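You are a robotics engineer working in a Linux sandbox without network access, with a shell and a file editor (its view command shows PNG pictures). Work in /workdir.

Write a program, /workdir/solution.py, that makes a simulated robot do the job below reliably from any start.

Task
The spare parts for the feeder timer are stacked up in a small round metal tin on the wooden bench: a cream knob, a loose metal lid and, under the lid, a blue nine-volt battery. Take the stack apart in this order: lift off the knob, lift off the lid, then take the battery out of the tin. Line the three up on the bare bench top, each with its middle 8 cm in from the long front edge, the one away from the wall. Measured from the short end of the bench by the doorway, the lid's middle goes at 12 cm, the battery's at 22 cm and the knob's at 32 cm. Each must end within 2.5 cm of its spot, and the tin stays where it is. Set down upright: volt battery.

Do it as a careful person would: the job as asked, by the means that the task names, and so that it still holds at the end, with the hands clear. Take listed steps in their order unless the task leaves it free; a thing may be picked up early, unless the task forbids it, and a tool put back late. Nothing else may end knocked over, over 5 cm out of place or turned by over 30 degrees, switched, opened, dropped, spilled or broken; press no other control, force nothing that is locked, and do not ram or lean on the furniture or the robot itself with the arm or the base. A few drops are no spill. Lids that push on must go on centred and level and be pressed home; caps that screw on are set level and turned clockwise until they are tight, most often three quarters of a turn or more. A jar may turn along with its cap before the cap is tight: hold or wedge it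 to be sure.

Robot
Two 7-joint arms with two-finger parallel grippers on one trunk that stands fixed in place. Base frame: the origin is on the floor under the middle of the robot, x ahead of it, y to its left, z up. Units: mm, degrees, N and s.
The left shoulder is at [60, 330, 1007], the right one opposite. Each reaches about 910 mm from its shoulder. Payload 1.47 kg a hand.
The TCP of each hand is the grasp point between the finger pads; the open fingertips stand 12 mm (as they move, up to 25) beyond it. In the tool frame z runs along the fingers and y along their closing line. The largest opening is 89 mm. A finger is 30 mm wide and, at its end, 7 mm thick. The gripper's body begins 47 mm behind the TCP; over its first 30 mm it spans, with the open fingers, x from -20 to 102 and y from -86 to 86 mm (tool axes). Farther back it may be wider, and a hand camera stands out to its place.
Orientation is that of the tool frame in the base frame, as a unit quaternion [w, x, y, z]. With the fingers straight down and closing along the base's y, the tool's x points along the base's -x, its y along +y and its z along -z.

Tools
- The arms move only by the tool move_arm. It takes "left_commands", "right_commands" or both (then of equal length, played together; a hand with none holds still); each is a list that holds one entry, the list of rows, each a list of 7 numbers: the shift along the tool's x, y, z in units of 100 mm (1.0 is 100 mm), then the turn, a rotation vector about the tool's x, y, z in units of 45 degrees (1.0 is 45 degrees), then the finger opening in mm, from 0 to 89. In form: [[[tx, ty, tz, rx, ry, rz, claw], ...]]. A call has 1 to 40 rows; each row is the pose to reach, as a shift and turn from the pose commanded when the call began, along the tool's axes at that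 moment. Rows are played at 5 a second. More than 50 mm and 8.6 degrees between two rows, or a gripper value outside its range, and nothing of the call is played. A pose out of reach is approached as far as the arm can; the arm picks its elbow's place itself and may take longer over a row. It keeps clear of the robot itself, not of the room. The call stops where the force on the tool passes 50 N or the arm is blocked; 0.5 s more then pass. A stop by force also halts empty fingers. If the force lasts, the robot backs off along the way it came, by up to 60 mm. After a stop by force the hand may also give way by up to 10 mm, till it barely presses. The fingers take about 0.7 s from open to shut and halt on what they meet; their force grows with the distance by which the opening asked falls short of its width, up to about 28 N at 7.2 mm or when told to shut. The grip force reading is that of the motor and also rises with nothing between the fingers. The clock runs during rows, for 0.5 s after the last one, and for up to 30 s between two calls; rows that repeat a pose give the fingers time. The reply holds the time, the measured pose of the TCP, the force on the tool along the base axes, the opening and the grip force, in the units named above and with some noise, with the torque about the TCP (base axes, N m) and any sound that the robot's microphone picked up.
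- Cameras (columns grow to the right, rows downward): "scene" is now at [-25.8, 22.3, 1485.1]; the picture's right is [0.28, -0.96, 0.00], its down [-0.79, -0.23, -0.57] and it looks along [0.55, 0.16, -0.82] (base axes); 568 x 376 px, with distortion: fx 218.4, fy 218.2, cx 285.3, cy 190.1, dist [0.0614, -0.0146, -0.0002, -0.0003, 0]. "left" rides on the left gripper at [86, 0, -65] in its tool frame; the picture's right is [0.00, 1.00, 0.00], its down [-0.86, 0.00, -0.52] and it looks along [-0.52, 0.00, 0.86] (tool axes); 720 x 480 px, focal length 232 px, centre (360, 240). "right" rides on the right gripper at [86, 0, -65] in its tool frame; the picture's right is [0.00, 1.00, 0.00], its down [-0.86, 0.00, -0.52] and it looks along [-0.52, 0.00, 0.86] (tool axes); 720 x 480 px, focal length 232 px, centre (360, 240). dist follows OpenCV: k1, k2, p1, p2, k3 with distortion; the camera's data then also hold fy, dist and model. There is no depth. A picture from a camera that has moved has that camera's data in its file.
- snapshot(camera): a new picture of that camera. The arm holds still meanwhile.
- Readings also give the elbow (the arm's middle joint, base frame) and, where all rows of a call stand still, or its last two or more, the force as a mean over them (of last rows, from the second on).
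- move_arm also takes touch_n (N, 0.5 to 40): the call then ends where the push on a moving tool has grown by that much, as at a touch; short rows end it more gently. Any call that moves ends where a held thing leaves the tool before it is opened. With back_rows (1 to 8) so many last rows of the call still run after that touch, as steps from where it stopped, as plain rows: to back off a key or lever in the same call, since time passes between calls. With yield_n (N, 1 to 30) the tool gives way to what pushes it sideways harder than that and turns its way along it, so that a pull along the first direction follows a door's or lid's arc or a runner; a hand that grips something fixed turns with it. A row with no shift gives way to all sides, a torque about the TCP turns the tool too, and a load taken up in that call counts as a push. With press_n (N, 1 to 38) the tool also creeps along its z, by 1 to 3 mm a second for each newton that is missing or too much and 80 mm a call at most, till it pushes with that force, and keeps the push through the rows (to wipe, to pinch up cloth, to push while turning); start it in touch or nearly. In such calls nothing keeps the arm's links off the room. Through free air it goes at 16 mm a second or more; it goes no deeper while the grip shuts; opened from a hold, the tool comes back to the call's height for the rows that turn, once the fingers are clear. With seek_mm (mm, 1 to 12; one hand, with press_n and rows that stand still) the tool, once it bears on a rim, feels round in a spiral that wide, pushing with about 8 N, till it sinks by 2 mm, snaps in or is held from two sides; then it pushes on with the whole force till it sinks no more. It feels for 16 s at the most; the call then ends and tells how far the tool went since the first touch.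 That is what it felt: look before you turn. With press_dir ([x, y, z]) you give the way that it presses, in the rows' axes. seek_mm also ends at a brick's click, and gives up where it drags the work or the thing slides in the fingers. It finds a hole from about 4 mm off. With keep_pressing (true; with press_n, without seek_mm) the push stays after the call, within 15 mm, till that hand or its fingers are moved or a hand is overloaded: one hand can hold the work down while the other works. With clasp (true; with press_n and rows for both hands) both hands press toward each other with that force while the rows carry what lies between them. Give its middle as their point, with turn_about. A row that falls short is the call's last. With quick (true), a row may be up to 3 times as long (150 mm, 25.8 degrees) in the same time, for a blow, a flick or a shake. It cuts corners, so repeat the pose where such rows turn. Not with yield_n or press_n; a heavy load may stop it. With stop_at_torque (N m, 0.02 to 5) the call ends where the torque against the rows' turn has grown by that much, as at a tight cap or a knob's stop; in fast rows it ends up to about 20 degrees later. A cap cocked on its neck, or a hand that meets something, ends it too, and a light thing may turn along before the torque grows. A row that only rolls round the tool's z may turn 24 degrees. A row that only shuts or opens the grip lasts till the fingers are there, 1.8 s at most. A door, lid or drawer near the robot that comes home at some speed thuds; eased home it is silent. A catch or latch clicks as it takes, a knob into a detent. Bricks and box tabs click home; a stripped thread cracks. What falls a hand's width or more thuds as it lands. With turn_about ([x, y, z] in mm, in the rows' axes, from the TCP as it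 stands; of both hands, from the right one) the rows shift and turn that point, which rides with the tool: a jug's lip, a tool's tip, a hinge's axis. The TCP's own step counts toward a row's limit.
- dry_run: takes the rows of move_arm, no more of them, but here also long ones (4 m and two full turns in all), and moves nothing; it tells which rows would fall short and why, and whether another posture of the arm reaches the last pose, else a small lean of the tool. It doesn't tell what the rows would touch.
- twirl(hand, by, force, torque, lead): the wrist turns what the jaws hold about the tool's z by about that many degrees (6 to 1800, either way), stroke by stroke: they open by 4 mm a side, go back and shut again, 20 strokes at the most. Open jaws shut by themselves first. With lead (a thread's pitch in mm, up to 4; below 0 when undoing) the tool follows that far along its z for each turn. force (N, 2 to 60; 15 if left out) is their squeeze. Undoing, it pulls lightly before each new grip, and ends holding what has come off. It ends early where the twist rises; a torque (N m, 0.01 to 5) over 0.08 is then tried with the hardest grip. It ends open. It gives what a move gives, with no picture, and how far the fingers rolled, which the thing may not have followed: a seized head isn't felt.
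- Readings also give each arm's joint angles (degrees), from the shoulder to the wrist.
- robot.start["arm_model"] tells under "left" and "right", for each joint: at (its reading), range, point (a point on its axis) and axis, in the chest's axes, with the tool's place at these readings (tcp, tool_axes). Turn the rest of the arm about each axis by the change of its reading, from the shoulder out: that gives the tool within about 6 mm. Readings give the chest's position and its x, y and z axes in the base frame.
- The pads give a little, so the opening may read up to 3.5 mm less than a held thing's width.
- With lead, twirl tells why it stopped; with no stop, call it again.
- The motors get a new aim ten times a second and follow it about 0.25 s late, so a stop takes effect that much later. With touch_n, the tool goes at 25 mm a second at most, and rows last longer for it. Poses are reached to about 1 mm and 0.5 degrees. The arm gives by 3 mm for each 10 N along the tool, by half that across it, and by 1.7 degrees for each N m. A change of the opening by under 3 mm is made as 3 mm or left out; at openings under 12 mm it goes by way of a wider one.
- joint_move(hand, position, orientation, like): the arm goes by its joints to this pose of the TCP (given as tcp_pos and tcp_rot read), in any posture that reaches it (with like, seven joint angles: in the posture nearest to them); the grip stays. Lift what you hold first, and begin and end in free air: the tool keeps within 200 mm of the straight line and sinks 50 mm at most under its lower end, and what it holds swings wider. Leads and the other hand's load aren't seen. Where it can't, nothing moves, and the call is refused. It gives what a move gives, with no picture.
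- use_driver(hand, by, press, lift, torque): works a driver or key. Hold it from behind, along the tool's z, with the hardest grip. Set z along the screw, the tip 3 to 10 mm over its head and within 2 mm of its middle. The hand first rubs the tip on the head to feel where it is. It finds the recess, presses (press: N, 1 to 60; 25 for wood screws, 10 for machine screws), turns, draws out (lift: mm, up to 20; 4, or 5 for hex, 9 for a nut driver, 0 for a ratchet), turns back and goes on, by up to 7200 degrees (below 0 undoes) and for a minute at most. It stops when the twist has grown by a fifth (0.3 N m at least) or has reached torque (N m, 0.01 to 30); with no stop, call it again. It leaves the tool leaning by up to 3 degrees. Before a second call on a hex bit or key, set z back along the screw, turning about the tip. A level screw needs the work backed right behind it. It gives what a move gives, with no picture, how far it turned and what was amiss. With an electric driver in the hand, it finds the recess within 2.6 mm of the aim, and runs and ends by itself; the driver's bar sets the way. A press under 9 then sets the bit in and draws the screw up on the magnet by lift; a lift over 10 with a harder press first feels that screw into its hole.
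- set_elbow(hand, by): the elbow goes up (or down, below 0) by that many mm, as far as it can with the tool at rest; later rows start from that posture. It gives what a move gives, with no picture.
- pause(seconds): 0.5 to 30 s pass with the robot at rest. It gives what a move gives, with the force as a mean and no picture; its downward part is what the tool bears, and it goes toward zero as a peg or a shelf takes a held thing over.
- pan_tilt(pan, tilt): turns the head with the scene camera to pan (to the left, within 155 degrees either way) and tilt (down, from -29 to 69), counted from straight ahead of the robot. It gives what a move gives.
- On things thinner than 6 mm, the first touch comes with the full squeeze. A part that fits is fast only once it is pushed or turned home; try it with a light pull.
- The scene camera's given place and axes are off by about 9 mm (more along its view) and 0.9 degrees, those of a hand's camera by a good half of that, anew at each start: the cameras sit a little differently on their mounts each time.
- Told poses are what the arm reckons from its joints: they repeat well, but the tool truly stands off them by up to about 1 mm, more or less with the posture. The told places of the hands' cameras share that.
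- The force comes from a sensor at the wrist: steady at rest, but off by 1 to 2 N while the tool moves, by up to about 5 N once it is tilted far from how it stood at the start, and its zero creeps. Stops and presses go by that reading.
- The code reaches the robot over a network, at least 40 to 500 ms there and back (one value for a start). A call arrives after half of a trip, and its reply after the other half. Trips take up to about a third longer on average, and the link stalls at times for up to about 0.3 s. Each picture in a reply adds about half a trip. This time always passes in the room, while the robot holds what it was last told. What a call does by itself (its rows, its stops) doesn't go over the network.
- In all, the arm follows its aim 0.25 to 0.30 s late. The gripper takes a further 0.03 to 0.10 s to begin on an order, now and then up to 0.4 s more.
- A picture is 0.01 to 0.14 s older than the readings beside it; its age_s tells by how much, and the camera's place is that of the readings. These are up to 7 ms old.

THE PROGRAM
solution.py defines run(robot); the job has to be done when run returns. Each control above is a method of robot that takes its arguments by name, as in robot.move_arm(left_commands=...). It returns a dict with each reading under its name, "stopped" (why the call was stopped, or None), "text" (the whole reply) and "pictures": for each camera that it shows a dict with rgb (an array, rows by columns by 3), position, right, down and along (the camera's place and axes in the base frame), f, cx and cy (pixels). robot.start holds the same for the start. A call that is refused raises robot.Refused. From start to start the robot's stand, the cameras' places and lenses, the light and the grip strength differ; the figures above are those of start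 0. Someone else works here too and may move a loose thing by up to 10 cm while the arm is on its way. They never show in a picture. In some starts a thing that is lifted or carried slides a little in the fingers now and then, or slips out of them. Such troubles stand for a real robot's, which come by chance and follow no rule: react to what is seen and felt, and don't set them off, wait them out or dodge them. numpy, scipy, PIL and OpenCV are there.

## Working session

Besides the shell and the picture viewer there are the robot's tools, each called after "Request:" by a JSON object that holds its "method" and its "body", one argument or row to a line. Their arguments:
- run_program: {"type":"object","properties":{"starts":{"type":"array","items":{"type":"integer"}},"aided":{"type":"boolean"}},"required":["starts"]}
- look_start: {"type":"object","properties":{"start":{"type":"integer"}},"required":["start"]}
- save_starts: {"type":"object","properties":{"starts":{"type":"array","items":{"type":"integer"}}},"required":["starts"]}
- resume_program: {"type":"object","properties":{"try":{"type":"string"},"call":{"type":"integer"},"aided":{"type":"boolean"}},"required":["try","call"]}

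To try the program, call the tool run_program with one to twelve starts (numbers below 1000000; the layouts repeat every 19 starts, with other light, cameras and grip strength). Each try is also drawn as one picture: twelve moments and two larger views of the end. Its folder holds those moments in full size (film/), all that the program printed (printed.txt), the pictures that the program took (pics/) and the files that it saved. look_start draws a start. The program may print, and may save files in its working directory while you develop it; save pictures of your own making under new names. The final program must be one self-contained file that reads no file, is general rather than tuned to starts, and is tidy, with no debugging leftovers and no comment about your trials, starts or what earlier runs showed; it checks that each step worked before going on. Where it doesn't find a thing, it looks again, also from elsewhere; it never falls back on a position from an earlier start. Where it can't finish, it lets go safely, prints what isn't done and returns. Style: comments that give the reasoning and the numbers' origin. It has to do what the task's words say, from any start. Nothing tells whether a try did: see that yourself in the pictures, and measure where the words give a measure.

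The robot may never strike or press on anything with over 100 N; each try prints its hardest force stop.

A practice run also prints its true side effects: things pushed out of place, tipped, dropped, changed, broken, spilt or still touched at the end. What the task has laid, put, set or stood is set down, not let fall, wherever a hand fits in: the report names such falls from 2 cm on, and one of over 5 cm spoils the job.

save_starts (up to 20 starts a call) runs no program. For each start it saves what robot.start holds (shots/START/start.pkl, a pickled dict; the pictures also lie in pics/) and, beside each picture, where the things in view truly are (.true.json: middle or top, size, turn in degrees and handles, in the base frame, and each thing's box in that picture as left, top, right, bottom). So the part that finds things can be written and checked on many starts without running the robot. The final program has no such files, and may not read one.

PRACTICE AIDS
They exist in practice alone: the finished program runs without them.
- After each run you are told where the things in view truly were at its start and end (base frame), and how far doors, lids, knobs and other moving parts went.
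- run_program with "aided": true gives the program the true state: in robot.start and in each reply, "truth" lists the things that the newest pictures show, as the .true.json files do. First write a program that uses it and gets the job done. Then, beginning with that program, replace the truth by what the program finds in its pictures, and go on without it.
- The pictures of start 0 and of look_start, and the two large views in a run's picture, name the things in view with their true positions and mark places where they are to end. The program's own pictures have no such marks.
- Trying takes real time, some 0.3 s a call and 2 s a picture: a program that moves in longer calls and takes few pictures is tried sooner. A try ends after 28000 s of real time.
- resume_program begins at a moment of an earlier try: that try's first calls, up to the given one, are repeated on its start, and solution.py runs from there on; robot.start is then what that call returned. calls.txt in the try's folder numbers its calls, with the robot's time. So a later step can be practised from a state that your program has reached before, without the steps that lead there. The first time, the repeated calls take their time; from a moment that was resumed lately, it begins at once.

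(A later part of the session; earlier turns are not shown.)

```bash
cd /workdir && cat src/p7_plan.py src/p8_job.py; cat build.py dev_tail.py rep.py data.py
```

```text
# ------------------------------------------------------- what is in the way

class Layout:
    """What is known to stand on the bench: the parts, and clutter wherever no wood shows."""

    SPACING = 3
    CLUTTER_HEIGHT = 40  # one camera gives no height; the gadgets near the tin are lower than this
    BERTH = 2  # kept from the parts, for the errors of camera and arm

    def __init__(self, bench):
        self.bench = bench
        self.area = bench.area(self.SPACING)
        self.clutter = np.zeros(self.area.shape[:2], bool)
        self.poses = {}

    def update(self, views):
        """A place is bare if any picture shows wood there, and taken if two show something else."""
        plans = np.array([plan_of(view, view.colour, self.area) for view in views]) - self.bench.wood
        bare = ((abs(plans[..., 1]) < 0.27) & (abs(plans[..., 2]) < 0.2)).any(0)
        taken = (self.clutter | (np.isfinite(plans[..., 0]).sum(0) > 1)) & ~bare
        taken[:3] = taken[:, :3] = False  # the bench's own edges
        self.clutter = cv2.morphologyEx(np.uint8(taken), cv2.MORPH_OPEN, np.ones((3, 3), np.uint8)) > 0

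    def heights(self, without=None):
        """A function that gives the level of the ground under points, leaving one part out."""
        bench, places = self.bench, self.area[..., :2]
        clutter = self.clutter.copy()
        for part, pose in self.poses.items():
            clutter &= np.linalg.norm(places - pose.middle[:2], axis=2) > max(part.size) / 2 + 12
        clutter = cv2.dilate(np.uint8(clutter), np.ones((3, 3), np.uint8))

        def ground(points):
            cells = (points - bench.corner) @ np.array([bench.along, bench.inward]).T / self.SPACING
            i, j = np.clip(np.round(cells).astype(int), 0, np.array(clutter.shape) - 1).T
            level = bench.height + self.CLUTTER_HEIGHT * clutter[i, j]
            for part, pose in self.poses.items():
                if part is not without:
                    hull = part.hull @ pose.axes.T
                    off = np.linalg.norm(points[:, :2] - pose.middle[:2], axis=1)
                    top = pose.middle[2] + hull[:, 2].max() + self.BERTH
                    if part is TIN:  # hollow: a wall of 2 mm round a floor of 4
                        top = np.where(off > part.size[0] / 2 - 2 - self.BERTH, top, bench.height + 4)
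                    radius = np.linalg.norm(hull[:, :2], axis=1).max() + self.BERTH
                    level = np.where(off < radius, np.maximum(level, top), level)
            return level

        return ground


def placed(points, pose):
    """Points given in tool axes, with the hand in a pose."""
    return pose[0] + points @ pose[1].T


def intrusion(points, ground):
    """How far the points would have to rise to be clear of everything."""
    return float(np.max(ground(points) - points[:, 2]))


def route(start, end, points, ground, headroom):
    """Waypoints that keep the points just headroom above everything from start to end:
    first straight up, and then across and lower wherever that has become possible."""
    poses = [start] + between(start, end, 15)
    needed = [tcp[2] + intrusion(placed(points, (tcp, axes)), ground) + headroom for tcp, axes in poses]
    return [(np.r_[tcp[:2], max(needed[max(k - 1, 0):] + [end[0][2]])], axes) for k, (tcp, axes) in enumerate(poses)]


# -------------------------------------------------- how to take and set a part

# Leaning further, the camera's side (102 mm out, 72 behind the tips) or the wrist meets the bench.
PITCHES = (0, -10, -20, -30, 15, 30, 45, 60)
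PITCH_RANGE = (-30, 70)
YAWS = range(15, 330, 30)


@dataclass
class Grasp:
    cost: float
    pose: tuple  # of the hand
    width: float
    opening: float
    points: np.ndarray  # the hand's, in tool axes
    middle: np.ndarray  # the part's, in tool axes
    axes: np.ndarray  # the part's, in tool axes

    def upright_pitch(self):
        """The pitch of the hand at which the part stands upright."""
        return float(np.degrees(np.arctan2(self.axes[0, 2], -self.axes[2, 2])))


def grasps(part, pose, layout, yaw_now):
    """Ways to take the part, always across its z and with the closing line near level."""
    axis, ground = pose.axes[:, 2], layout.heights(without=part)
    if part is BATTERY:
        lines = [(sign * pose.axes[:, i], part.size[i]) for i in (0, 1) for sign in (1, -1)]
    elif abs(axis[2]) > 0.999:
        lines = [(heading(yaw + 90), part.size[0]) for yaw in YAWS]
    else:
        lines = [(sign * unit(np.cross(axis, UP)), part.size[0]) for sign in (1, -1)]
    hold, found = pose.middle + part.hold * axis, []
    for line, width in lines:
        if abs(line[2]) > 0.5:
            continue
        # 4 mm of play a side let the fingers into the tin; a tumbled part is seen less exactly.
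        opening = 89 if part is LID else width + (8 if part is BATTERY and pose.tilt < 1 else 11 if pose.tilt < 1 else 16)
        points, tip = hand_points(opening, width), tip_reach(width)
        yaw, roll = np.degrees([np.arctan2(-line[0], line[1]), np.arcsin(line[2])])
        for pitch, bite, aside in itertools.product(PITCHES, part.bites, (0, -9, 9) if pose.tilt > 1 else (0,)):
            axes = hand_axes(yaw, pitch, roll)
            tcp = hold + axes @ [aside, 0, bite - tip]
            tcp[2] = max(tcp[2], layout.bench.height + 1.2 - np.min(points @ axes[2]))
            across, _, ahead = (hold - tcp) @ axes
            if abs(across) > 12 or tip - ahead < min(part.bites) - 0.1:
                continue  # raised off the bench, the pads no longer cover the hold
            # Costs count in degrees of lean: room comes first, then a deep grip.
            cost = (20 * max(intrusion(placed(points, (tcp, axes)), ground), 0) + abs(pitch) + abs(roll)
                    + 2 * (part.bites[0] - tip + ahead) + abs(across) + width / 2
                    + abs(hand_angles(axes)[0] - yaw_now) / 30)
            found.append(Grasp(cost, (tcp, axes), width, opening, points,
                               (pose.middle - tcp) @ axes, axes.T @ pose.axes))
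    return found


def release_pitch(part, grasp):
    """(cost, pitch) for setting the part down: upright if the hand can lean that far,
    else on its side, from where a second grasp can stand it up."""
    upright = grasp.upright_pitch()
    options = [(0, upright, 0.4 * part.topples)]
    options += [(300, upright + sign * tilt, 15) for tilt, _ in part.rests[2:3] for sign in (1, -1)]
    found = []
    for cost, wanted, slack in options:
        pitch = float(np.clip(wanted, *PITCH_RANGE))
        axes = hand_axes(0, pitch)
        # Where a fingertip is lower than the part, the part has to fall that last bit.
        fall = grasp.middle @ axes[2] - part.depth(axes @ grasp.axes) - np.min(grasp.points @ axes[2])
        if abs(wanted - pitch) <= slack and fall < 10:
            found.append((cost + abs(pitch) + 3 * abs(wanted - pitch) + 10 * max(fall, 0), pitch))
    return min(found, default=(np.inf, 0))


def releases(part, grasp, pitch, layout, spot):
    """Poses of the hand that put the part on its spot, best first."""
    bench, ground = layout.bench, layout.heights(without=part)
    points = np.vstack([grasp.points, grasp.middle + part.hull @ grasp.axes.T])
    found = []
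    # Should something be in the way, the part goes up to 14 of the allowed 25 mm aside.
    for yaw, aside in itertools.product(YAWS, [np.zeros(3)] + [14 * heading(way) for way in range(0, 360, 60)]):
        axes = hand_axes(yaw, pitch)
        tcp = spot + aside - axes @ grasp.middle
        tcp[2] = bench.height - np.min(points @ axes[2])
        cost = 20 * intrusion(placed(points, (tcp, axes)), ground) + np.linalg.norm(aside)
        top = axes @ grasp.axes[:, 2]
        if top[2] < 0.5:  # on its side: with the top toward the robot's right, it is easy to stand up
            cost += 100 * (1 - top @ heading(230))
        found.append((cost + abs(yaw - hand_angles(grasp.pose[1])[0]) / 30, (tcp, axes)))
    return [pose for _, pose in sorted(found, key=lambda option: option[0])]


# -------------------------------------------------------------------- the job

ORDER = (KNOB, LID, BATTERY)
SPOT_INWARD = 80  # from the front edge, by the task
SPOT_SLACK = 16  # the task's 25 mm, less what the bench's edges and the part may be misjudged by
SHOULDER = np.array([60.0, 330.0])
REACH = 670  # from the shoulder in plan, with the fingers straight down at the height of a close look
CLOSE, WIDE = 110, 200  # heights of the TCP above the bench for a close look and for an overview


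class Job:
    def __init__(self, robot):
        self.robot = robot
        self.arm = Arm(robot, "left")
        self.mount_error = self.bench = self.layout = None
        self.views = []  # the last look round; emptied when anything may have changed since
        self.expected = {}  # where each part was last seen or let go
        self.done = []

    # Looking

    def look(self):
        view = self.arm.look()
        view.correct(self.mount_error)
        return view

    def travel(self, tcp, axes):
        """Take the empty hand to a pose, or as little above it as keeps it clear of everything."""
        points = hand_points(self.arm.opening, self.arm.width)
        waypoints = route(self.arm.aim, (tcp, axes), points, self.layout.heights(), 15)
        rise = (np.r_[self.arm.aim[0][:2], max(waypoints[0][0][2], self.arm.aim[0][2])], self.arm.aim[1])
        if tcp[2] > self.bench.height + CLOSE + 1:  # high up, the arm's reach is short: climb on the way
            rise[0][2] = max(self.arm.aim[0][2], self.bench.height + CLOSE)
        if not self.arm.move(rise, waypoints[-1]):
            raise GiveUp("the hand met something on its way")

    def look_round(self, point, height):
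        """Three pictures from above a point. The camera rides 86 mm off the hand's axis,
        so turning the hand shows the point from three sides."""
        reach = REACH - 0.45 * (height - CLOSE)
        out = point[:2] - SHOULDER
        tcp = np.r_[SHOULDER + out * min(1, reach / np.linalg.norm(out)), self.bench.height + height]
        self.arm.opening = 89.0
        self.views = []
        for yaw in sorted((45, 150, 255), reverse=bool(hand_angles(self.arm.aim[1])[0] > 150)):
            self.travel(tcp, hand_axes(yaw))
            self.views.append(self.look())
        self.looked_at = np.r_[point[:2], height]
        if self.bench.wood is not None:
            self.layout.update(self.views)

    def survey(self):
        """Calibrate the camera, then find the bench's corner, edges and height."""
        # The idle hand makes way, out beside its own shoulder.
        idle = Arm(self.robot, "right")
        idle.move((np.array([280.0, -380.0, 1170.0]), idle.aim[1]))

        # Lookouts in front of the chest, well above any bench; two openings show more of the fingers.
        views = []
        for x, y, yaw, opening in ((400, 190, 0, 89), (400, 0, 0, 45), (450, 330, 45, 89), (400, -100, 300, 89)):
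            self.arm.opening = float(opening)
            self.arm.move((np.array([x, y, 1150.0]), hand_axes(yaw)))
            views.append(self.look() if len(views) > 1 else self.arm.look())
            if len(views) == 2:
                self.mount_error = measure_mount(views)
                for view in views:
                    view.correct(self.mount_error)
            if len(views) > 1:
                self.bench = find_bench(views, bench_height(views))
                if self.bench:
                    break
        else:
            raise GiveUp("the bench was not found")

        self.layout = Layout(self.bench)
        self.look_round(self.bench.point(200, 140), WIDE)
        colours = np.vstack([plan_of(view, view.colour, self.bench.area(10)).reshape(-1, 3) for view in self.views])
        wood = self.bench.wood = np.median(colours[colours[:, 1] < BROWN], 0)
        self.layout.update(self.views)

        # The pictures give the height to about 5 mm; a touch on bare wood gives it to under 1.
        ground, hand = self.layout.heights(), hand_points(32, 32)
        places = [(self.bench.point(along, SPOT_INWARD, tip_reach(32)), hand_axes(45)) for along in range(220, 40, -20)]
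        tcp, axes = min(places, key=lambda pose: round(intrusion(placed(hand, pose), ground)))
        self.arm.opening = 32.0
        self.travel(tcp + 60 * UP, axes)
        self.arm.move((tcp + 15 * UP, axes), touch_n=4)
        if not self.arm.feel_down((tcp - 20 * UP, axes)):
            raise GiveUp("the bench top was not felt where it was seen")
        height = self.arm.aim[0][2] - tip_reach(self.arm.width)

        # From above the top its sides are hidden, so these pictures give the truer edges.
        self.bench = find_bench(self.views, height)
        if not self.bench:
            raise GiveUp("the bench's edges were not found")
        self.bench.wood = wood
        self.layout = Layout(self.bench)
        self.layout.update(self.views)

    def spot(self, part):
        return self.bench.point(part.spot, SPOT_INWARD)

    def on_spot(self, part, pose):
        on_bench = pose.middle[2] - part.depth(pose.axes) < self.bench.height + 7
        return on_bench and np.linalg.norm((pose.middle - self.spot(part))[:2]) < SPOT_SLACK

    def in_place(self, part, pose):
        return self.on_spot(part, pose) and pose.tilt < 1

    def find(self, part):
        """The part's pose, from close above it unless it is plainly where it belongs."""
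        bench = self.bench
        places = [(self.expected[part], CLOSE)] if part in self.expected else []
        places += [(bench.point(along, inward), height) for along, inward, height in
                   ((200, 140, WIDE), (100, 100, CLOSE), (330, 120, CLOSE), (220, 260, CLOSE), (420, 200, WIDE))]
        for _ in range(len(places) + 4):
            pose = search(part, self.views, bench) if self.views else None
            if pose:
                self.expected[part] = pose.middle
                off = np.linalg.norm(np.r_[pose.middle[:2], CLOSE] - self.looked_at)
                if off < 20 or (off < 130 and self.in_place(part, pose)):
                    self.layout.poses[part] = pose
                    for other in ORDER:  # those not seen yet are further down the stack
                        self.expected.setdefault(other, pose.middle)
                    return pose
                self.look_round(pose.middle, CLOSE)
            elif places:
                self.look_round(*places.pop(0))
        raise GiveUp(f"the {part.name} was not found")

    def note_support(self, part):
        """Find what the part may sit on or in: the lid under the knob, the tin round the battery."""
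        support = {KNOB: LID, BATTERY: TIN}.get(part)
        pose = support and search(support, self.views, self.bench)
        if pose:
            self.layout.poses[support], self.expected[support] = pose, pose.middle

    def still_there(self, part, pose):
        """Whether a new picture shows the part as before, since someone may have moved it."""
        now = fit(part, [self.look()], self.bench, pose.middle[None], pose.axes[None],
                  np.array([(1, 1, 0, 0, 0, 0)]), 4)
        return now.score > 0.05 and np.linalg.norm(now.middle - pose.middle) < 6  # bare wood scores under 0

    # Handling

    def plan(self, part, pose):
        """The best grasp and release that the arm can reach."""
        options = []
        for grasp in grasps(part, pose, self.layout, hand_angles(self.arm.aim[1])[0]):
            cost, pitch = release_pitch(part, grasp)
            if np.isfinite(cost):
                options.append((grasp.cost + cost, pitch, grasp))
        tried = set()
        for _, pitch, grasp in sorted(options, key=lambda option: option[0]):
            posture = tuple(np.round(hand_angles(grasp.pose[1])))
            if posture in tried:
                continue
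            tried.add(posture)
            tcp, axes = grasp.pose
            above = (tcp + 45 * UP, axes)
            lead_in = between(self.arm.aim, above, 500)[::-6][::-1] + [grasp.pose, above]
            if not self.arm.reaches(lead_in):
                continue
            for release in releases(part, grasp, pitch, self.layout, self.spot(part))[:22]:
                over = (release[0] + 45 * UP, release[1])
                if self.arm.reaches(lead_in + between(above, over, 500)[::-6][::-1] + [release]):
                    return grasp, release
        raise GiveUp(f"the {part.name} lies where the hand cannot take it")

    def take(self, part, pose, grasp):
        """Close the fingers on the part. True if it is between them."""
        arm, (tcp, axes) = self.arm, grasp.pose
        arm.opening = float(grasp.opening)
        self.travel(tcp + 30 * UP, axes)
        if not self.still_there(part, pose):
            return False
        if part is KNOB and pose.tilt < 1:
            # Only the skirt's rim, 2 mm high, is square to the pads; above it they squeeze the
            # knob out. So the open tips feel for what it stands on, and close just above that.
            seat = np.r_[tcp[:2], pose.middle[2] - part.size[2] / 2 + tip_reach(grasp.opening)]
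            arm.move((seat + 4 * UP, axes), step=5, touch_n=3)
            if not arm.feel_down((seat - 7 * UP, axes), step=1) or arm.aim[0][2] > seat[2] + 6:
                return False
            arm.move((np.r_[tcp[:2], arm.aim[0][2] + 0.9], axes))
        elif not arm.move((tcp, axes), step=5, touch_n=3) and arm.aim[0][2] > tcp[2] + 3:
            return False
        arm.grip(0)
        return self.holds(grasp)

    def holds(self, grasp):
        """The pads give by up to 3.5 mm, and a knob that slides is caught by its narrower stem."""
        return 0.5 * grasp.width < self.arm.width < grasp.width + 5

    def carry(self, part, pose, grasp, release):
        """Lift the held part, take it over low and set it down. True if it got there."""
        arm, ground = self.arm, self.layout.heights(without=part)

        def ground_or_covered(points):
            """What the lid covers is not seen yet, but it ends under the lid's top."""
            under = np.linalg.norm(points[:, :2] - pose.middle[:2], axis=1) < part.size[0] / 2 + 5
            return np.maximum(ground(points), under * (pose.middle[2] + part.size[2] / 2))

        load = np.vstack([hand_points(grasp.width, grasp.width), grasp.middle + part.hull @ grasp.axes.T])
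        waypoints = route(arm.aim, release, load, ground_or_covered if part is LID else ground, part.headroom)
        if not (arm.move(waypoints[0], step=10) and self.holds(grasp)):
            return False
        if not (arm.move(*waypoints[1:], step=20) and self.holds(grasp)):
            return False
        # The part may have slid either way in the fingers, so the bench is found by touch.
        return arm.feel_down((release[0] - 12 * UP, release[1])) and self.holds(grasp)

    def transfer(self, part, pose):
        """One try at taking the part from its pose to its spot; the next look tells how it went."""
        self.note_support(part)
        grasp, release = self.plan(part, pose)
        self.views = []
        if self.take(part, pose, grasp):
            if not self.carry(part, pose, grasp, release):
                self.lower_load()
            self.expected[part] = placed(grasp.middle, self.arm.aim)
            del self.layout.poses[part]
        self.let_go(grasp.opening)

    def lower_load(self):
        """Set down, where the hand is, whatever may still be in it."""
        tcp, axes = self.arm.aim
        if self.arm.opening == 0 and self.arm.width > 5:
            self.arm.feel_down((np.r_[tcp[:2], self.bench.height], axes))

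    def let_go(self, opening):
        """Open and draw the hand straight up."""
        self.arm.grip(opening)
        self.arm.shift(max(self.bench.height + CLOSE - self.arm.aim[0][2], 0), step=20)

    def bring(self, part):
        """Work on one part until a look shows it in place. True if it had to be touched."""
        for attempt in range(7):
            pose = self.find(part)
            # Only the battery has to be upright; the others are not fussed over for long.
            if self.in_place(part, pose) or (part is not BATTERY and attempt > 3 and self.on_spot(part, pose)):
                return attempt > 0
            if attempt < 6:
                self.transfer(part, pose)
        raise GiveUp(f"the {part.name} would not stay in place")

    def work(self):
        self.survey()
        # Go over the parts again until a whole round finds nothing left to do.
        for _ in range(4):
            self.done, touched = [], False
            for part in ORDER:
                touched |= self.bring(part)
                self.done.append(part)
            if not touched:
                return


def run(robot):
    job = Job(robot)
    try:
        job.work()
    except (GiveUp, robot.Refused) as trouble:
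        left = ", ".join(part.name for part in ORDER if part not in job.done)
        print(f"Not finished: {trouble}. Not lined up: {left}.")
        if job.bench:
            job.lower_load()
            job.let_go(89)
import sys,glob
s=''.join(open(f).read() for f in sorted(glob.glob('/workdir/src/p*.py')))
if len(sys.argv)>1:
    t=open('/workdir/dev_tail.py').read()
    if len(sys.argv)>2: t=t.replace('#FAULTS',open(sys.argv[2]).read())
    s+=t
compile(s,'solution.py','exec');open('/workdir/solution.py','w').write(s);print(len(s.splitlines()),'lines')


# ======================= development only =======================
import pickle, time, traceback
_F = open('trace.txt', 'w'); _LOG = []; _TRUTH = {}; _EV = []
_N = {'knob': 'cream guitar knob', 'lid': 'split shot tin lid', 'battery': 'blue nine volt battery', 'tin': 'split shot tin'}
np.set_printoptions(precision=1, suppress=True, linewidth=200)
def _tr(*a): print(*a, file=_F, flush=True)
def _truth(n):
    t = _TRUTH.get(_N[n]); return (t['centre'], t['yaw'], t['tilt']) if t else None
class _Robot:
    def __init__(s, r): s.r = r; s.start = r.start; s.Refused = r.Refused; s.last = r.start; s.n = 0; s.fault = None
    def move_arm(s, **k):
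        s.n += 1; l = s.last = s.r.move_arm(**k); h = 'left' if 'left_commands' in k else 'right'
        extra = [x for x in l['text'].split('\n') if not x.startswith(('left_', 'right_', 'chest', 'head', 't:', 'left joints', 'right joints'))]
        _tr(' ', s.n, 'mv', len(k[h + '_commands'][0]), k.get('touch_n', ''), l[h + '_tcp_pos'], hand_angles(Rotation.from_quat(np.roll(l[h + '_tcp_rot'], -1)).as_matrix()), 'w', l[h + '_width'], l[h + '_grasp_force'], 'Fz', l[h + '_wrist_force'][2], 't', l['t'], [e[:110] for e in extra])
        if 'left the tool' in (l['stopped'] or ''): _EV.append('slipout@%d' % s.n)
        elif l['stopped'] and 'as was asked' not in l['stopped']: _EV.append('STOP@%d' % s.n)
        if 'out of reach' in l['text']: _EV.append('reach@%d' % s.n)
        return l
    def dry_run(s, **k):
        s.n += 1; r = s.r.dry_run(**k)
        if 'short' in r['text']: _tr(' ', s.n, 'dry', r['text'][:120])
        return r
    def snapshot(s, **k):
        s.n += 1; r = s.r.snapshot(**k); _TRUTH.update({t['name']: t for t in r.get('truth', [])})
        _LOG.append((str(s.n), r, s.last)); _tr(' ', s.n, 'snap', *[_truth(n) for n in _N if _TRUTH]); return r
def _wrap(owner, name, show):
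    f = owner[name] if isinstance(owner, dict) else getattr(owner, name)
    def g(*a, **k):
        t = time.process_time(); r = f(*a, **k); _tr(name, show(a, r), 'cpu %.1f' % (time.process_time() - t)); return r
    owner.__setitem__(name, g) if isinstance(owner, dict) else setattr(owner, name, g)
def _pose(n, p):
    if not p: return n + ' None'
    t = _truth(n); return f'{n} {p.middle} tilt {p.tilt:.0f} score {p.score:.2f}' + (f' err {p.middle - t[0]} true tilt {t[2]}' if t else '')
_wrap(globals(), 'search', lambda a, r: _pose(a[0].name, r))
_wrap(globals(), 'measure_mount', lambda a, r: r)
_wrap(globals(), 'find_bench', lambda a, r: r and (r.corner, np.degrees(np.arctan2(r.along[1], r.along[0])).round(2)))
_wrap(Job, 'find', lambda a, r: _pose(a[1].name, r))
_wrap(Job, 'plan', lambda a, r: (_EV.append(a[1].name[0].upper() + ('' if a[2].tilt < 1 else '%d' % a[2].tilt)), 'cost %.0f' % r[0].cost, r[0].pose[0], hand_angles(r[0].pose[1]), 'mid', r[0].middle, 'to', r[1][0], hand_angles(r[1][1]))[1:])
_wrap(Job, 'take', lambda a, r: (r or _EV.append('miss'), r)[1])
_wrap(Job, 'carry', lambda a, r: (r or _EV.append('lost'), r)[1])
_wrap(Job, 'still_there', lambda a, r: (r or _EV.append('moved'), r)[1])
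_fit = fit
def fit(*a):
    r = _fit(*a)
    if len(a[1]) == 1: _tr('recheck', r.middle - a[3][0], 'score %.2f' % r.score)
    return r
#FAULTS
_run = run
def run(robot):
    global _R
    _R = _Robot(robot)
    try: _run(_R)
    except Exception: print(traceback.format_exc()[-700:])
    print(' '.join(_EV))
    if _TRUTH: pickle.dump(_LOG, open('log.pkl', 'wb'))
import sys,glob,re
for d in sorted(glob.glob('/workdir/runs/%s_*'%sys.argv[1])):
    print('==',d.split('/')[-1],open(d+'/printed.txt').read().strip()[-300:])
    for l in open(d+'/trace.txt'):
        if re.match(sys.argv[2] if len(sys.argv)>2 else r'find |plan|recheck',l): print('  ',re.sub(r'array|np.float64| cpu.*|\(|\)|\'','',l.strip())[:170])
import pickle,numpy as np,sys,glob,importlib.util,os
from scipy.spatial.transform import Rotation as Ro
src=''.join(open(f).read() for f in sorted(glob.glob('/workdir/src/p*.py')))
open('/workdir/built.py','w').write(src)
import built as S
N={'knob':'cream guitar knob','lid':'split shot tin lid','bat':'blue nine volt battery','tin':'split shot tin'}
def view(r,l): return S.View(r['pictures']['left'],np.array(l['left_tcp_pos']),Ro.from_quat(l['left_tcp_rot'],scalar_first=True).as_matrix(),l['left_width'])
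def load(s):
    log=pickle.load(open(f'/workdir/runs/{"004" if s<14 else "005"}_start{s}/log.pkl','rb'))
    V={t:view(r,l) for t,r,l in log}; T={t:{x['name']:x for x in r['truth']} for t,r,l in log}
    m=S.measure_mount([V[t] for t in (('f0','f1') if s>=14 else ('s0','knob over'))])
    for (t,r,l) in log: v=V[t]; v.correct(m); v.rgb=r['pictures']['left']['rgb']
    b=[t for t in T.values() if 'archery bench' in t][0]['archery bench'];u=np.array([1,1,0])/2**.5;v=np.array([1,-1,0])/2**.5
    return V,T,m,np.array(b['top'])-800*u-320*v

import cv2
PART={'knob':S.KNOB,'lid':S.LID,'bat':S.BATTERY,'tin':S.TIN}
def bench(V,c):
    b=S.Bench(c,np.array([1,1,0])/2**.5,np.array([1,-1,0])/2**.5)
    W=np.concatenate([S.sample(V[t].colour,V[t].project(b.area(10))).reshape(-1,3) for t in(('o0','o1','o2') if 'o0' in V else ('s1','s2','survey'))]);b.wood=np.median(W[W[:,1]<S.BROWN],0).astype(np.float32);return b
def draw(v,part,pose,half=55,k=2):
    x,y=np.clip(v.project(pose.middle).astype(int),half,[720-half,480-half]);im=cv2.resize(v.rgb[y-half:y+half,x-half:x+half,::-1],None,fx=k,fy=k,interpolation=cv2.INTER_CUBIC)
    for sh in part.prisms:
      o=(v.position-pose.middle)@pose.axes;vis=(np.sum((o-sh.edges)*sh.lefts,1)>0).astype(int)+(np.sum((o-sh.edges)*sh.rights,1)>0)
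      for p in (v.project(pose.middle+sh.edges[(vis==1)|((vis==2)&(sh.creases>0))]@pose.axes.T)-[x-half,y-half]+.5)*k-.5: cv2.circle(im,tuple(np.round(p).astype(int)),1,(0,0,255),-1)
    p=(v.project(pose.middle+pose.axes[:,2]*part.size[2]/2)-[x-half,y-half]+.5)*k;cv2.circle(im,tuple(np.round(p).astype(int)),2,(0,255,0),-1)
    return im
```

```bash
cd /workdir && python build.py
```

```text
1079 lines
```

Request:
{"method": "run_program", "body": {
  "starts": [32,33]
}}

```text
start 32: the program ran to its end; ended at 175 s after 91 calls; force stops 0; side effects: none; picture: runs/009_start32/film.png
truly, at the start (base frame, mm): cream guitar knob middle [552.0, -14.0, 939.0], turned 45.0 degrees; archery bench top [1040.0, 304.0, 880.0], turned 45.0 degrees; split shot tin lid middle [552.0, -14.0, 925.0], turned 45.0 degrees; split shot tin middle [552.0, -14.0, 895.0], turned 45.0 degrees; grain scale tare button middle [428.0, -156.0, 902.0], slid to -0.0 (shut 0.0, open 3.0); grain scale power button middle [481.0, -103.0, 902.0], slid to -0.0 (shut 0.0, open 3.0); grain scale middle [488.0, -163.0, 889.0], turned -135.0 degrees; feeder run time dial middle [588.0, -228.0, 915.0], turned to 0.0 degrees (shut 0.0, open 180.0); feeder spinner plate middle [665.0, -255.0, 997.0], turned to 0.0 degrees (shut 0.0, open 360.0); game feeder timer test button middle [643.0, -176.0, 910.0], slid to -0.0 (shut 0.0, open 3.0); game feeder timer middle [665.0, -255.0, 930.0], turned -135.0 degrees; red memory card middle [642.0, 139.0, 881.0], turned -125.0 degrees
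truly, at the end (base frame, mm): cream guitar knob middle [535.0, 134.0, 887.0], turned 45.0 degrees; archery bench top [1040.0, 304.0, 880.0], turned 45.0 degrees; split shot tin lid middle [392.0, -7.0, 886.0], turned 48.0 degrees; blue nine volt battery middle [463.0, 63.0, 902.0], turned 45.0 degrees; split shot tin middle [552.0, -14.0, 895.0], turned 45.0 degrees; grain scale power button middle [481.0, -103.0, 902.0], slid to -0.0 (shut 0.0, open 3.0); red memory card middle [642.0, 139.0, 881.0], turned -125.0 degrees; grain scale tare button middle [428.0, -156.0, 902.0], slid to -0.0 (shut 0.0, open 3.0); grain scale middle [488.0, -163.0, 889.0], turned -135.0 degrees; card viewer erase button middle [718.0, 53.0, 908.0], slid to -0.0 (shut 0.0, open 3.0); blue memory card middle [695.0, 178.0, 881.0], turned -145.0 degrees; card viewer next button middle [750.0, 85.0, 908.0], slid to -0.0 (shut 0.0, open 3.0); game feeder timer test button middle [643.0, -176.0, 910.0], slid to -0.0 (shut 0.0, open 3.0); card viewer middle [771.0, 63.0, 898.0], turned -135.0 degrees; feeder run time dial middle [588.0, -228.0, 915.0], turned to 0.0 degrees (shut 0.0, open 180.0); card viewer power button middle [781.0, 117.0, 908.0], slid to -0.0 (shut 0.0, open 3.0)
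truly, parts that move: grain scale tare button slides from 0 (shut) to 3 (open) mm: -0 at the start, -0 to -0 on the way, -0 at the end; grain scale power button slides from 0 (shut) to 3 (open) mm: -0 at the start, -0 to -0 on the way, -0 at the end; feeder run time dial turns from 0 (shut) to 180 (open) degrees: 0 at the start, 0 to 0 on the way, 0 at the end; feeder spinner plate turns from 0 (shut) to 360 (open) degrees: 0 at the start, 0 to 0 on the way, 0 at the end; game feeder timer test button slides from 0 (shut) to 3 (open) mm: -0 at the start, -0 to -0 on the way, -0 at the end; card viewer erase button slides from 0 (shut) to 3 (open) mm: -0 at the start, -0 to -0 on the way, -0 at the end; card viewer next button slides from 0 (shut) to 3 (open) mm: -0 at the start, -0 to -0 on the way, -0 at the end; card viewer power button slides from 0 (shut) to 3 (open) mm: -0 at the start, -0 to -0 on the way, -0 at the end

start 33: the program ran to its end; ended at 174 s after 91 calls; force stops 0; side effects: none; picture: runs/009_start33/film.png
truly, at the start (base frame, mm): cream guitar knob middle [587.0, 21.0, 939.0], turned 45.0 degrees; archery bench top [1075.0, 339.0, 880.0], turned 45.0 degrees; split shot tin lid middle [587.0, 21.0, 925.0], turned 45.0 degrees; blue nine volt battery middle [587.0, 21.0, 906.0], turned 45.0 degrees; split shot tin middle [587.0, 21.0, 895.0], turned 45.0 degrees; grain scale tare button middle [464.0, -120.0, 902.0], slid to -0.0 (shut 0.0, open 3.0); grain scale power button middle [516.0, -68.0, 902.0], slid to -0.0 (shut 0.0, open 3.0); grain scale middle [523.0, -127.0, 889.0], turned -135.0 degrees; red memory card middle [678.0, 175.0, 881.0], turned -125.0 degrees; blue memory card middle [730.0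, 213.0, 881.0], turned -145.0 degrees; feeder run time dial middle [623.0, -192.0, 915.0], turned to 0.0 degrees (shut 0.0, open 180.0); feeder spinner plate middle [700.0, -219.0, 997.0], turned to 0.0 degrees (shut 0.0, open 360.0); game feeder timer test button middle [678.0, -141.0, 910.0], slid to -0.0 (shut 0.0, open 3.0); card viewer erase button middle [753.0, 88.0, 908.0], slid to -0.0 (shut 0.0, open 3.0); card viewer next button middle [785.0, 120.0, 908.0], slid to -0.0 (shut 0.0, open 3.0); game feeder timer middle [700.0, -219.0, 930.0], turned -135.0 degrees
truly, at the end (base frame, mm): cream guitar knob middle [570.0, 171.0, 887.0], turned 44.0 degrees; split shot tin lid middle [428.0, 30.0, 886.0], turned 45.0 degrees; blue nine volt battery middle [499.0, 101.0, 902.0], turned 45.0 degrees; split shot tin middle [587.0, 22.0, 895.0], turned 45.0 degrees; grain scale power button middle [516.0, -68.0, 902.0], slid to -0.0 (shut 0.0, open 3.0); red memory card middle [678.0, 175.0, 881.0], turned -125.0 degrees; grain scale tare button middle [464.0, -120.0, 902.0], slid to -0.0 (shut 0.0, open 3.0); grain scale middle [523.0, -127.0, 889.0], turned -135.0 degrees; card viewer erase button middle [753.0, 88.0, 908.0], slid to -0.0 (shut 0.0, open 3.0); blue memory card middle [730.0, 213.0, 881.0], turned -145.0 degrees; card viewer next button middle [785.0, 120.0, 908.0], slid to -0.0 (shut 0.0, open 3.0); game feeder timer test button middle [678.0, -141.0, 910.0], slid to -0.0 (shut 0.0, open 3.0); card viewer middle [806.0, 99.0, 898.0], turned -135.0 degrees; feeder run time dial middle [623.0, -192.0, 915.0], turned to 0.0 degrees (shut 0.0, open 180.0); card viewer power button middle [817.0, 152.0, 908.0], slid to -0.0 (shut 0.0, open 3.0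); feeder spinner plate middle [700.0, -219.0, 997.0], turned to 0.0 degrees (shut 0.0, open 360.0)
truly, parts that move: grain scale tare button slides from 0 (shut) to 3 (open) mm: -0 at the start, -0 to -0 on the way, -0 at the end; grain scale power button slides from 0 (shut) to 3 (open) mm: -0 at the start, -0 to -0 on the way, -0 at the end; feeder run time dial turns from 0 (shut) to 180 (open) degrees: 0 at the start, 0 to 0 on the way, 0 at the end; feeder spinner plate turns from 0 (shut) to 360 (open) degrees: 0 at the start, 0 to 0 on the way, 0 at the end; game feeder timer test button slides from 0 (shut) to 3 (open) mm: -0 at the start, -0 to -0 on the way, -0 at the end; card viewer erase button slides from 0 (shut) to 3 (open) mm: -0 at the start, -0 to -0 on the way, -0 at the end; card viewer next button slides from 0 (shut) to 3 (open) mm: -0 at the start, -0 to -0 on the way, -0 at the end; fan wall switch turns from 0 (shut) to 50 (open) degrees: 50 at the start, 50 to 50 on the way, 50 at the end
```

View /workdir/runs/009_start33/film.png

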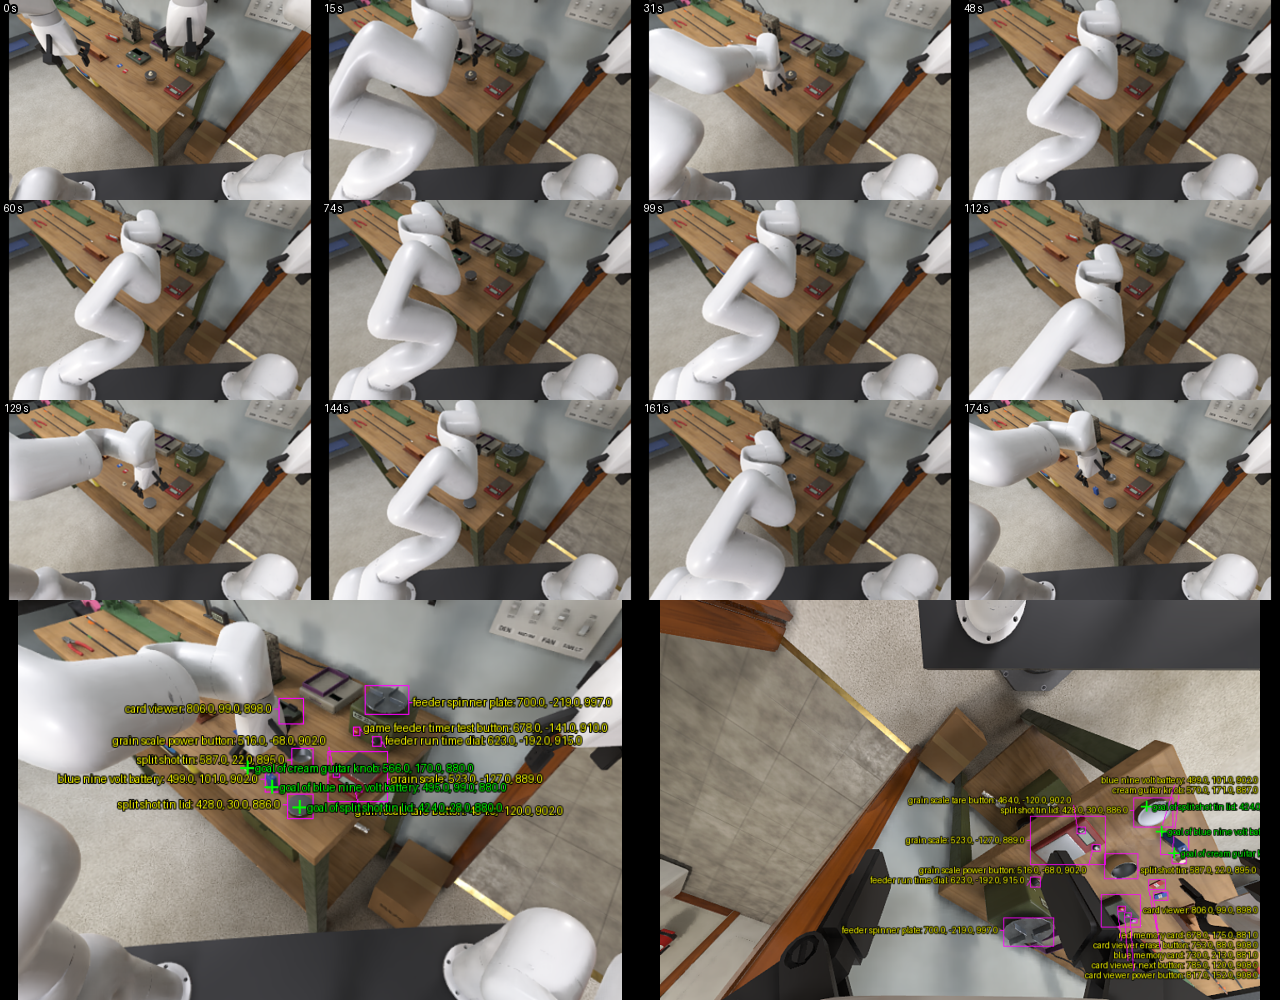

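```bash
cd /workdir && ls runs && cat runs/005_start17/calls.txt | tail -12
```

```text
002_start0
003_start0
003_start1
004_start10
004_start11
004_start12
004_start13
004_start2
004_start3
004_start4
004_start5
004_start6
004_start7
004_start8
004_start9
005_start14
005_start15
005_start16
005_start17
005_start18
005_start19
005_start20
005_start21
005_start22
005_start23
005_start24
005_start25
006_start0
007_start26
008_start27
008_start28
008_start29
008_start30
008_start31
009_start32
009_start33
56 92.8 s move_arm
57 93.2 s snapshot
58 95.9 s move_arm
59 96.3 s snapshot
60 99.0 s move_arm
61 99.3 s snapshot
62 103.8 s move_arm
63 104.1 s snapshot
64 106.9 s move_arm
65 107.3 s snapshot
66 109.9 s move_arm
67 110.3 s snapshot
```

```bash
cd /workdir && python build.py dev
```

```text
1136 lines
```

Request:
{"method": "resume_program", "body": {
  "try": "runs/005_start18",
  "call": 67,
  "aided": true
}}

```text
start 18: the program ran to its end; ended at 937 s after 458 calls; force stops 0; side effects: nine volt tipped; guitar parts cabinet item tipped; picture: runs/010_start18/film.png
truly, at the start (base frame, mm): cream guitar knob middle [622.0, -14.0, 939.0], turned 45.0 degrees; archery bench top [1110.0, 304.0, 880.0], turned 45.0 degrees; split shot tin lid middle [622.0, -14.0, 925.0], turned 45.0 degrees; blue nine volt battery middle [622.0, -14.0, 906.0], turned 45.0 degrees; split shot tin middle [622.0, -14.0, 895.0], turned 45.0 degrees; grain scale tare button middle [499.0, -156.0, 902.0], slid to -0.0 (shut 0.0, open 3.0); grain scale power button middle [552.0, -103.0, 902.0], slid to -0.0 (shut 0.0, open 3.0); grain scale middle [559.0, -163.0, 889.0], turned -135.0 degrees; feeder run time dial middle [659.0, -228.0, 915.0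], turned to 0.0 degrees (shut 0.0, open 180.0); feeder spinner plate middle [735.0, -255.0, 997.0], turned to 0.0 degrees (shut 0.0, open 360.0); game feeder timer test button middle [713.0, -176.0, 910.0], slid to -0.0 (shut 0.0, open 3.0); game feeder timer middle [735.0, -255.0, 930.0], turned -135.0 degrees; red memory card middle [713.0, 139.0, 881.0], turned -125.0 degrees
truly, at the end (base frame, mm): cream guitar knob middle [601.0, 130.0, 889.0], turned 116.0 degrees; split shot tin lid middle [461.0, -12.0, 886.0], turned 119.0 degrees; blue nine volt battery middle [530.0, 59.0, 902.0], turned -45.0 degrees; split shot tin middle [622.0, -14.0, 895.0], turned 45.0 degrees; grain scale power button middle [552.0, -103.0, 902.0], slid to -0.0 (shut 0.0, open 3.0); grain scale tare button middle [499.0, -156.0, 902.0], slid to -0.0 (shut 0.0, open 3.0); grain scale middle [559.0, -163.0, 889.0], turned -135.0 degrees; feeder run time dial middle [659.0, -228.0, 915.0], turned to 0.0 degrees (shut 0.0, open 180.0); game feeder timer test button middle [713.0, -176.0, 910.0], slid to -0.0 (shut 0.0, open 3.0); red memory card middle [713.0, 139.0, 881.0], turned -125.0 degrees; feeder spinner plate middle [735.0, -255.0, 997.0], turned to 0.0 degrees (shut 0.0, open 360.0); game feeder timer middle [735.0, -255.0, 930.0], turned -135.0 degrees; blue memory card middle [766.0, 178.0, 881.0], turned -145.0 degrees; card viewer middle [841.0, 63.0, 898.0], turned -135.0 degrees; fan light switch middle [644.0, -605.0, 1195.0], turned to -0.0 degrees (shut 0.0, open 50.0); fan wall switch middle [678.0, -571.0, 1205.0], turned to 50.0 degrees (shut 0.0, open 50.0)
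truly, parts that move: grain scale tare button slides from 0 (shut) to 3 (open) mm: -0 at the start, -0 to -0 on the way, -0 at the end; grain scale power button slides from 0 (shut) to 3 (open) mm: -0 at the start, -0 to -0 on the way, -0 at the end; feeder run time dial turns from 0 (shut) to 180 (open) degrees: 0 at the start, 0 to 0 on the way, 0 at the end; feeder spinner plate turns from 0 (shut) to 360 (open) degrees: 0 at the start, 0 to 0 on the way, 0 at the end; game feeder timer test button slides from 0 (shut) to 3 (open) mm: -0 at the start, -0 to -0 on the way, -0 at the end; card viewer erase button slides from 0 (shut) to 3 (open) mm: -0 at the start, -0 to -0 on the way, -0 at the end; card viewer next button slides from 0 (shut) to 3 (open) mm: -0 at the start, -0 to -0 on the way, -0 at the end; card viewer power button slides from 0 (shut) to 3 (open) mm: -0 at the start, -0 to -0 on the way, -0 at the end
K110 K111 K111 K110 L B89 slipout@168 lost B90 K111 K111 K120 K110 K111 K110 K111 K111 K110 K111 K110 K111
```

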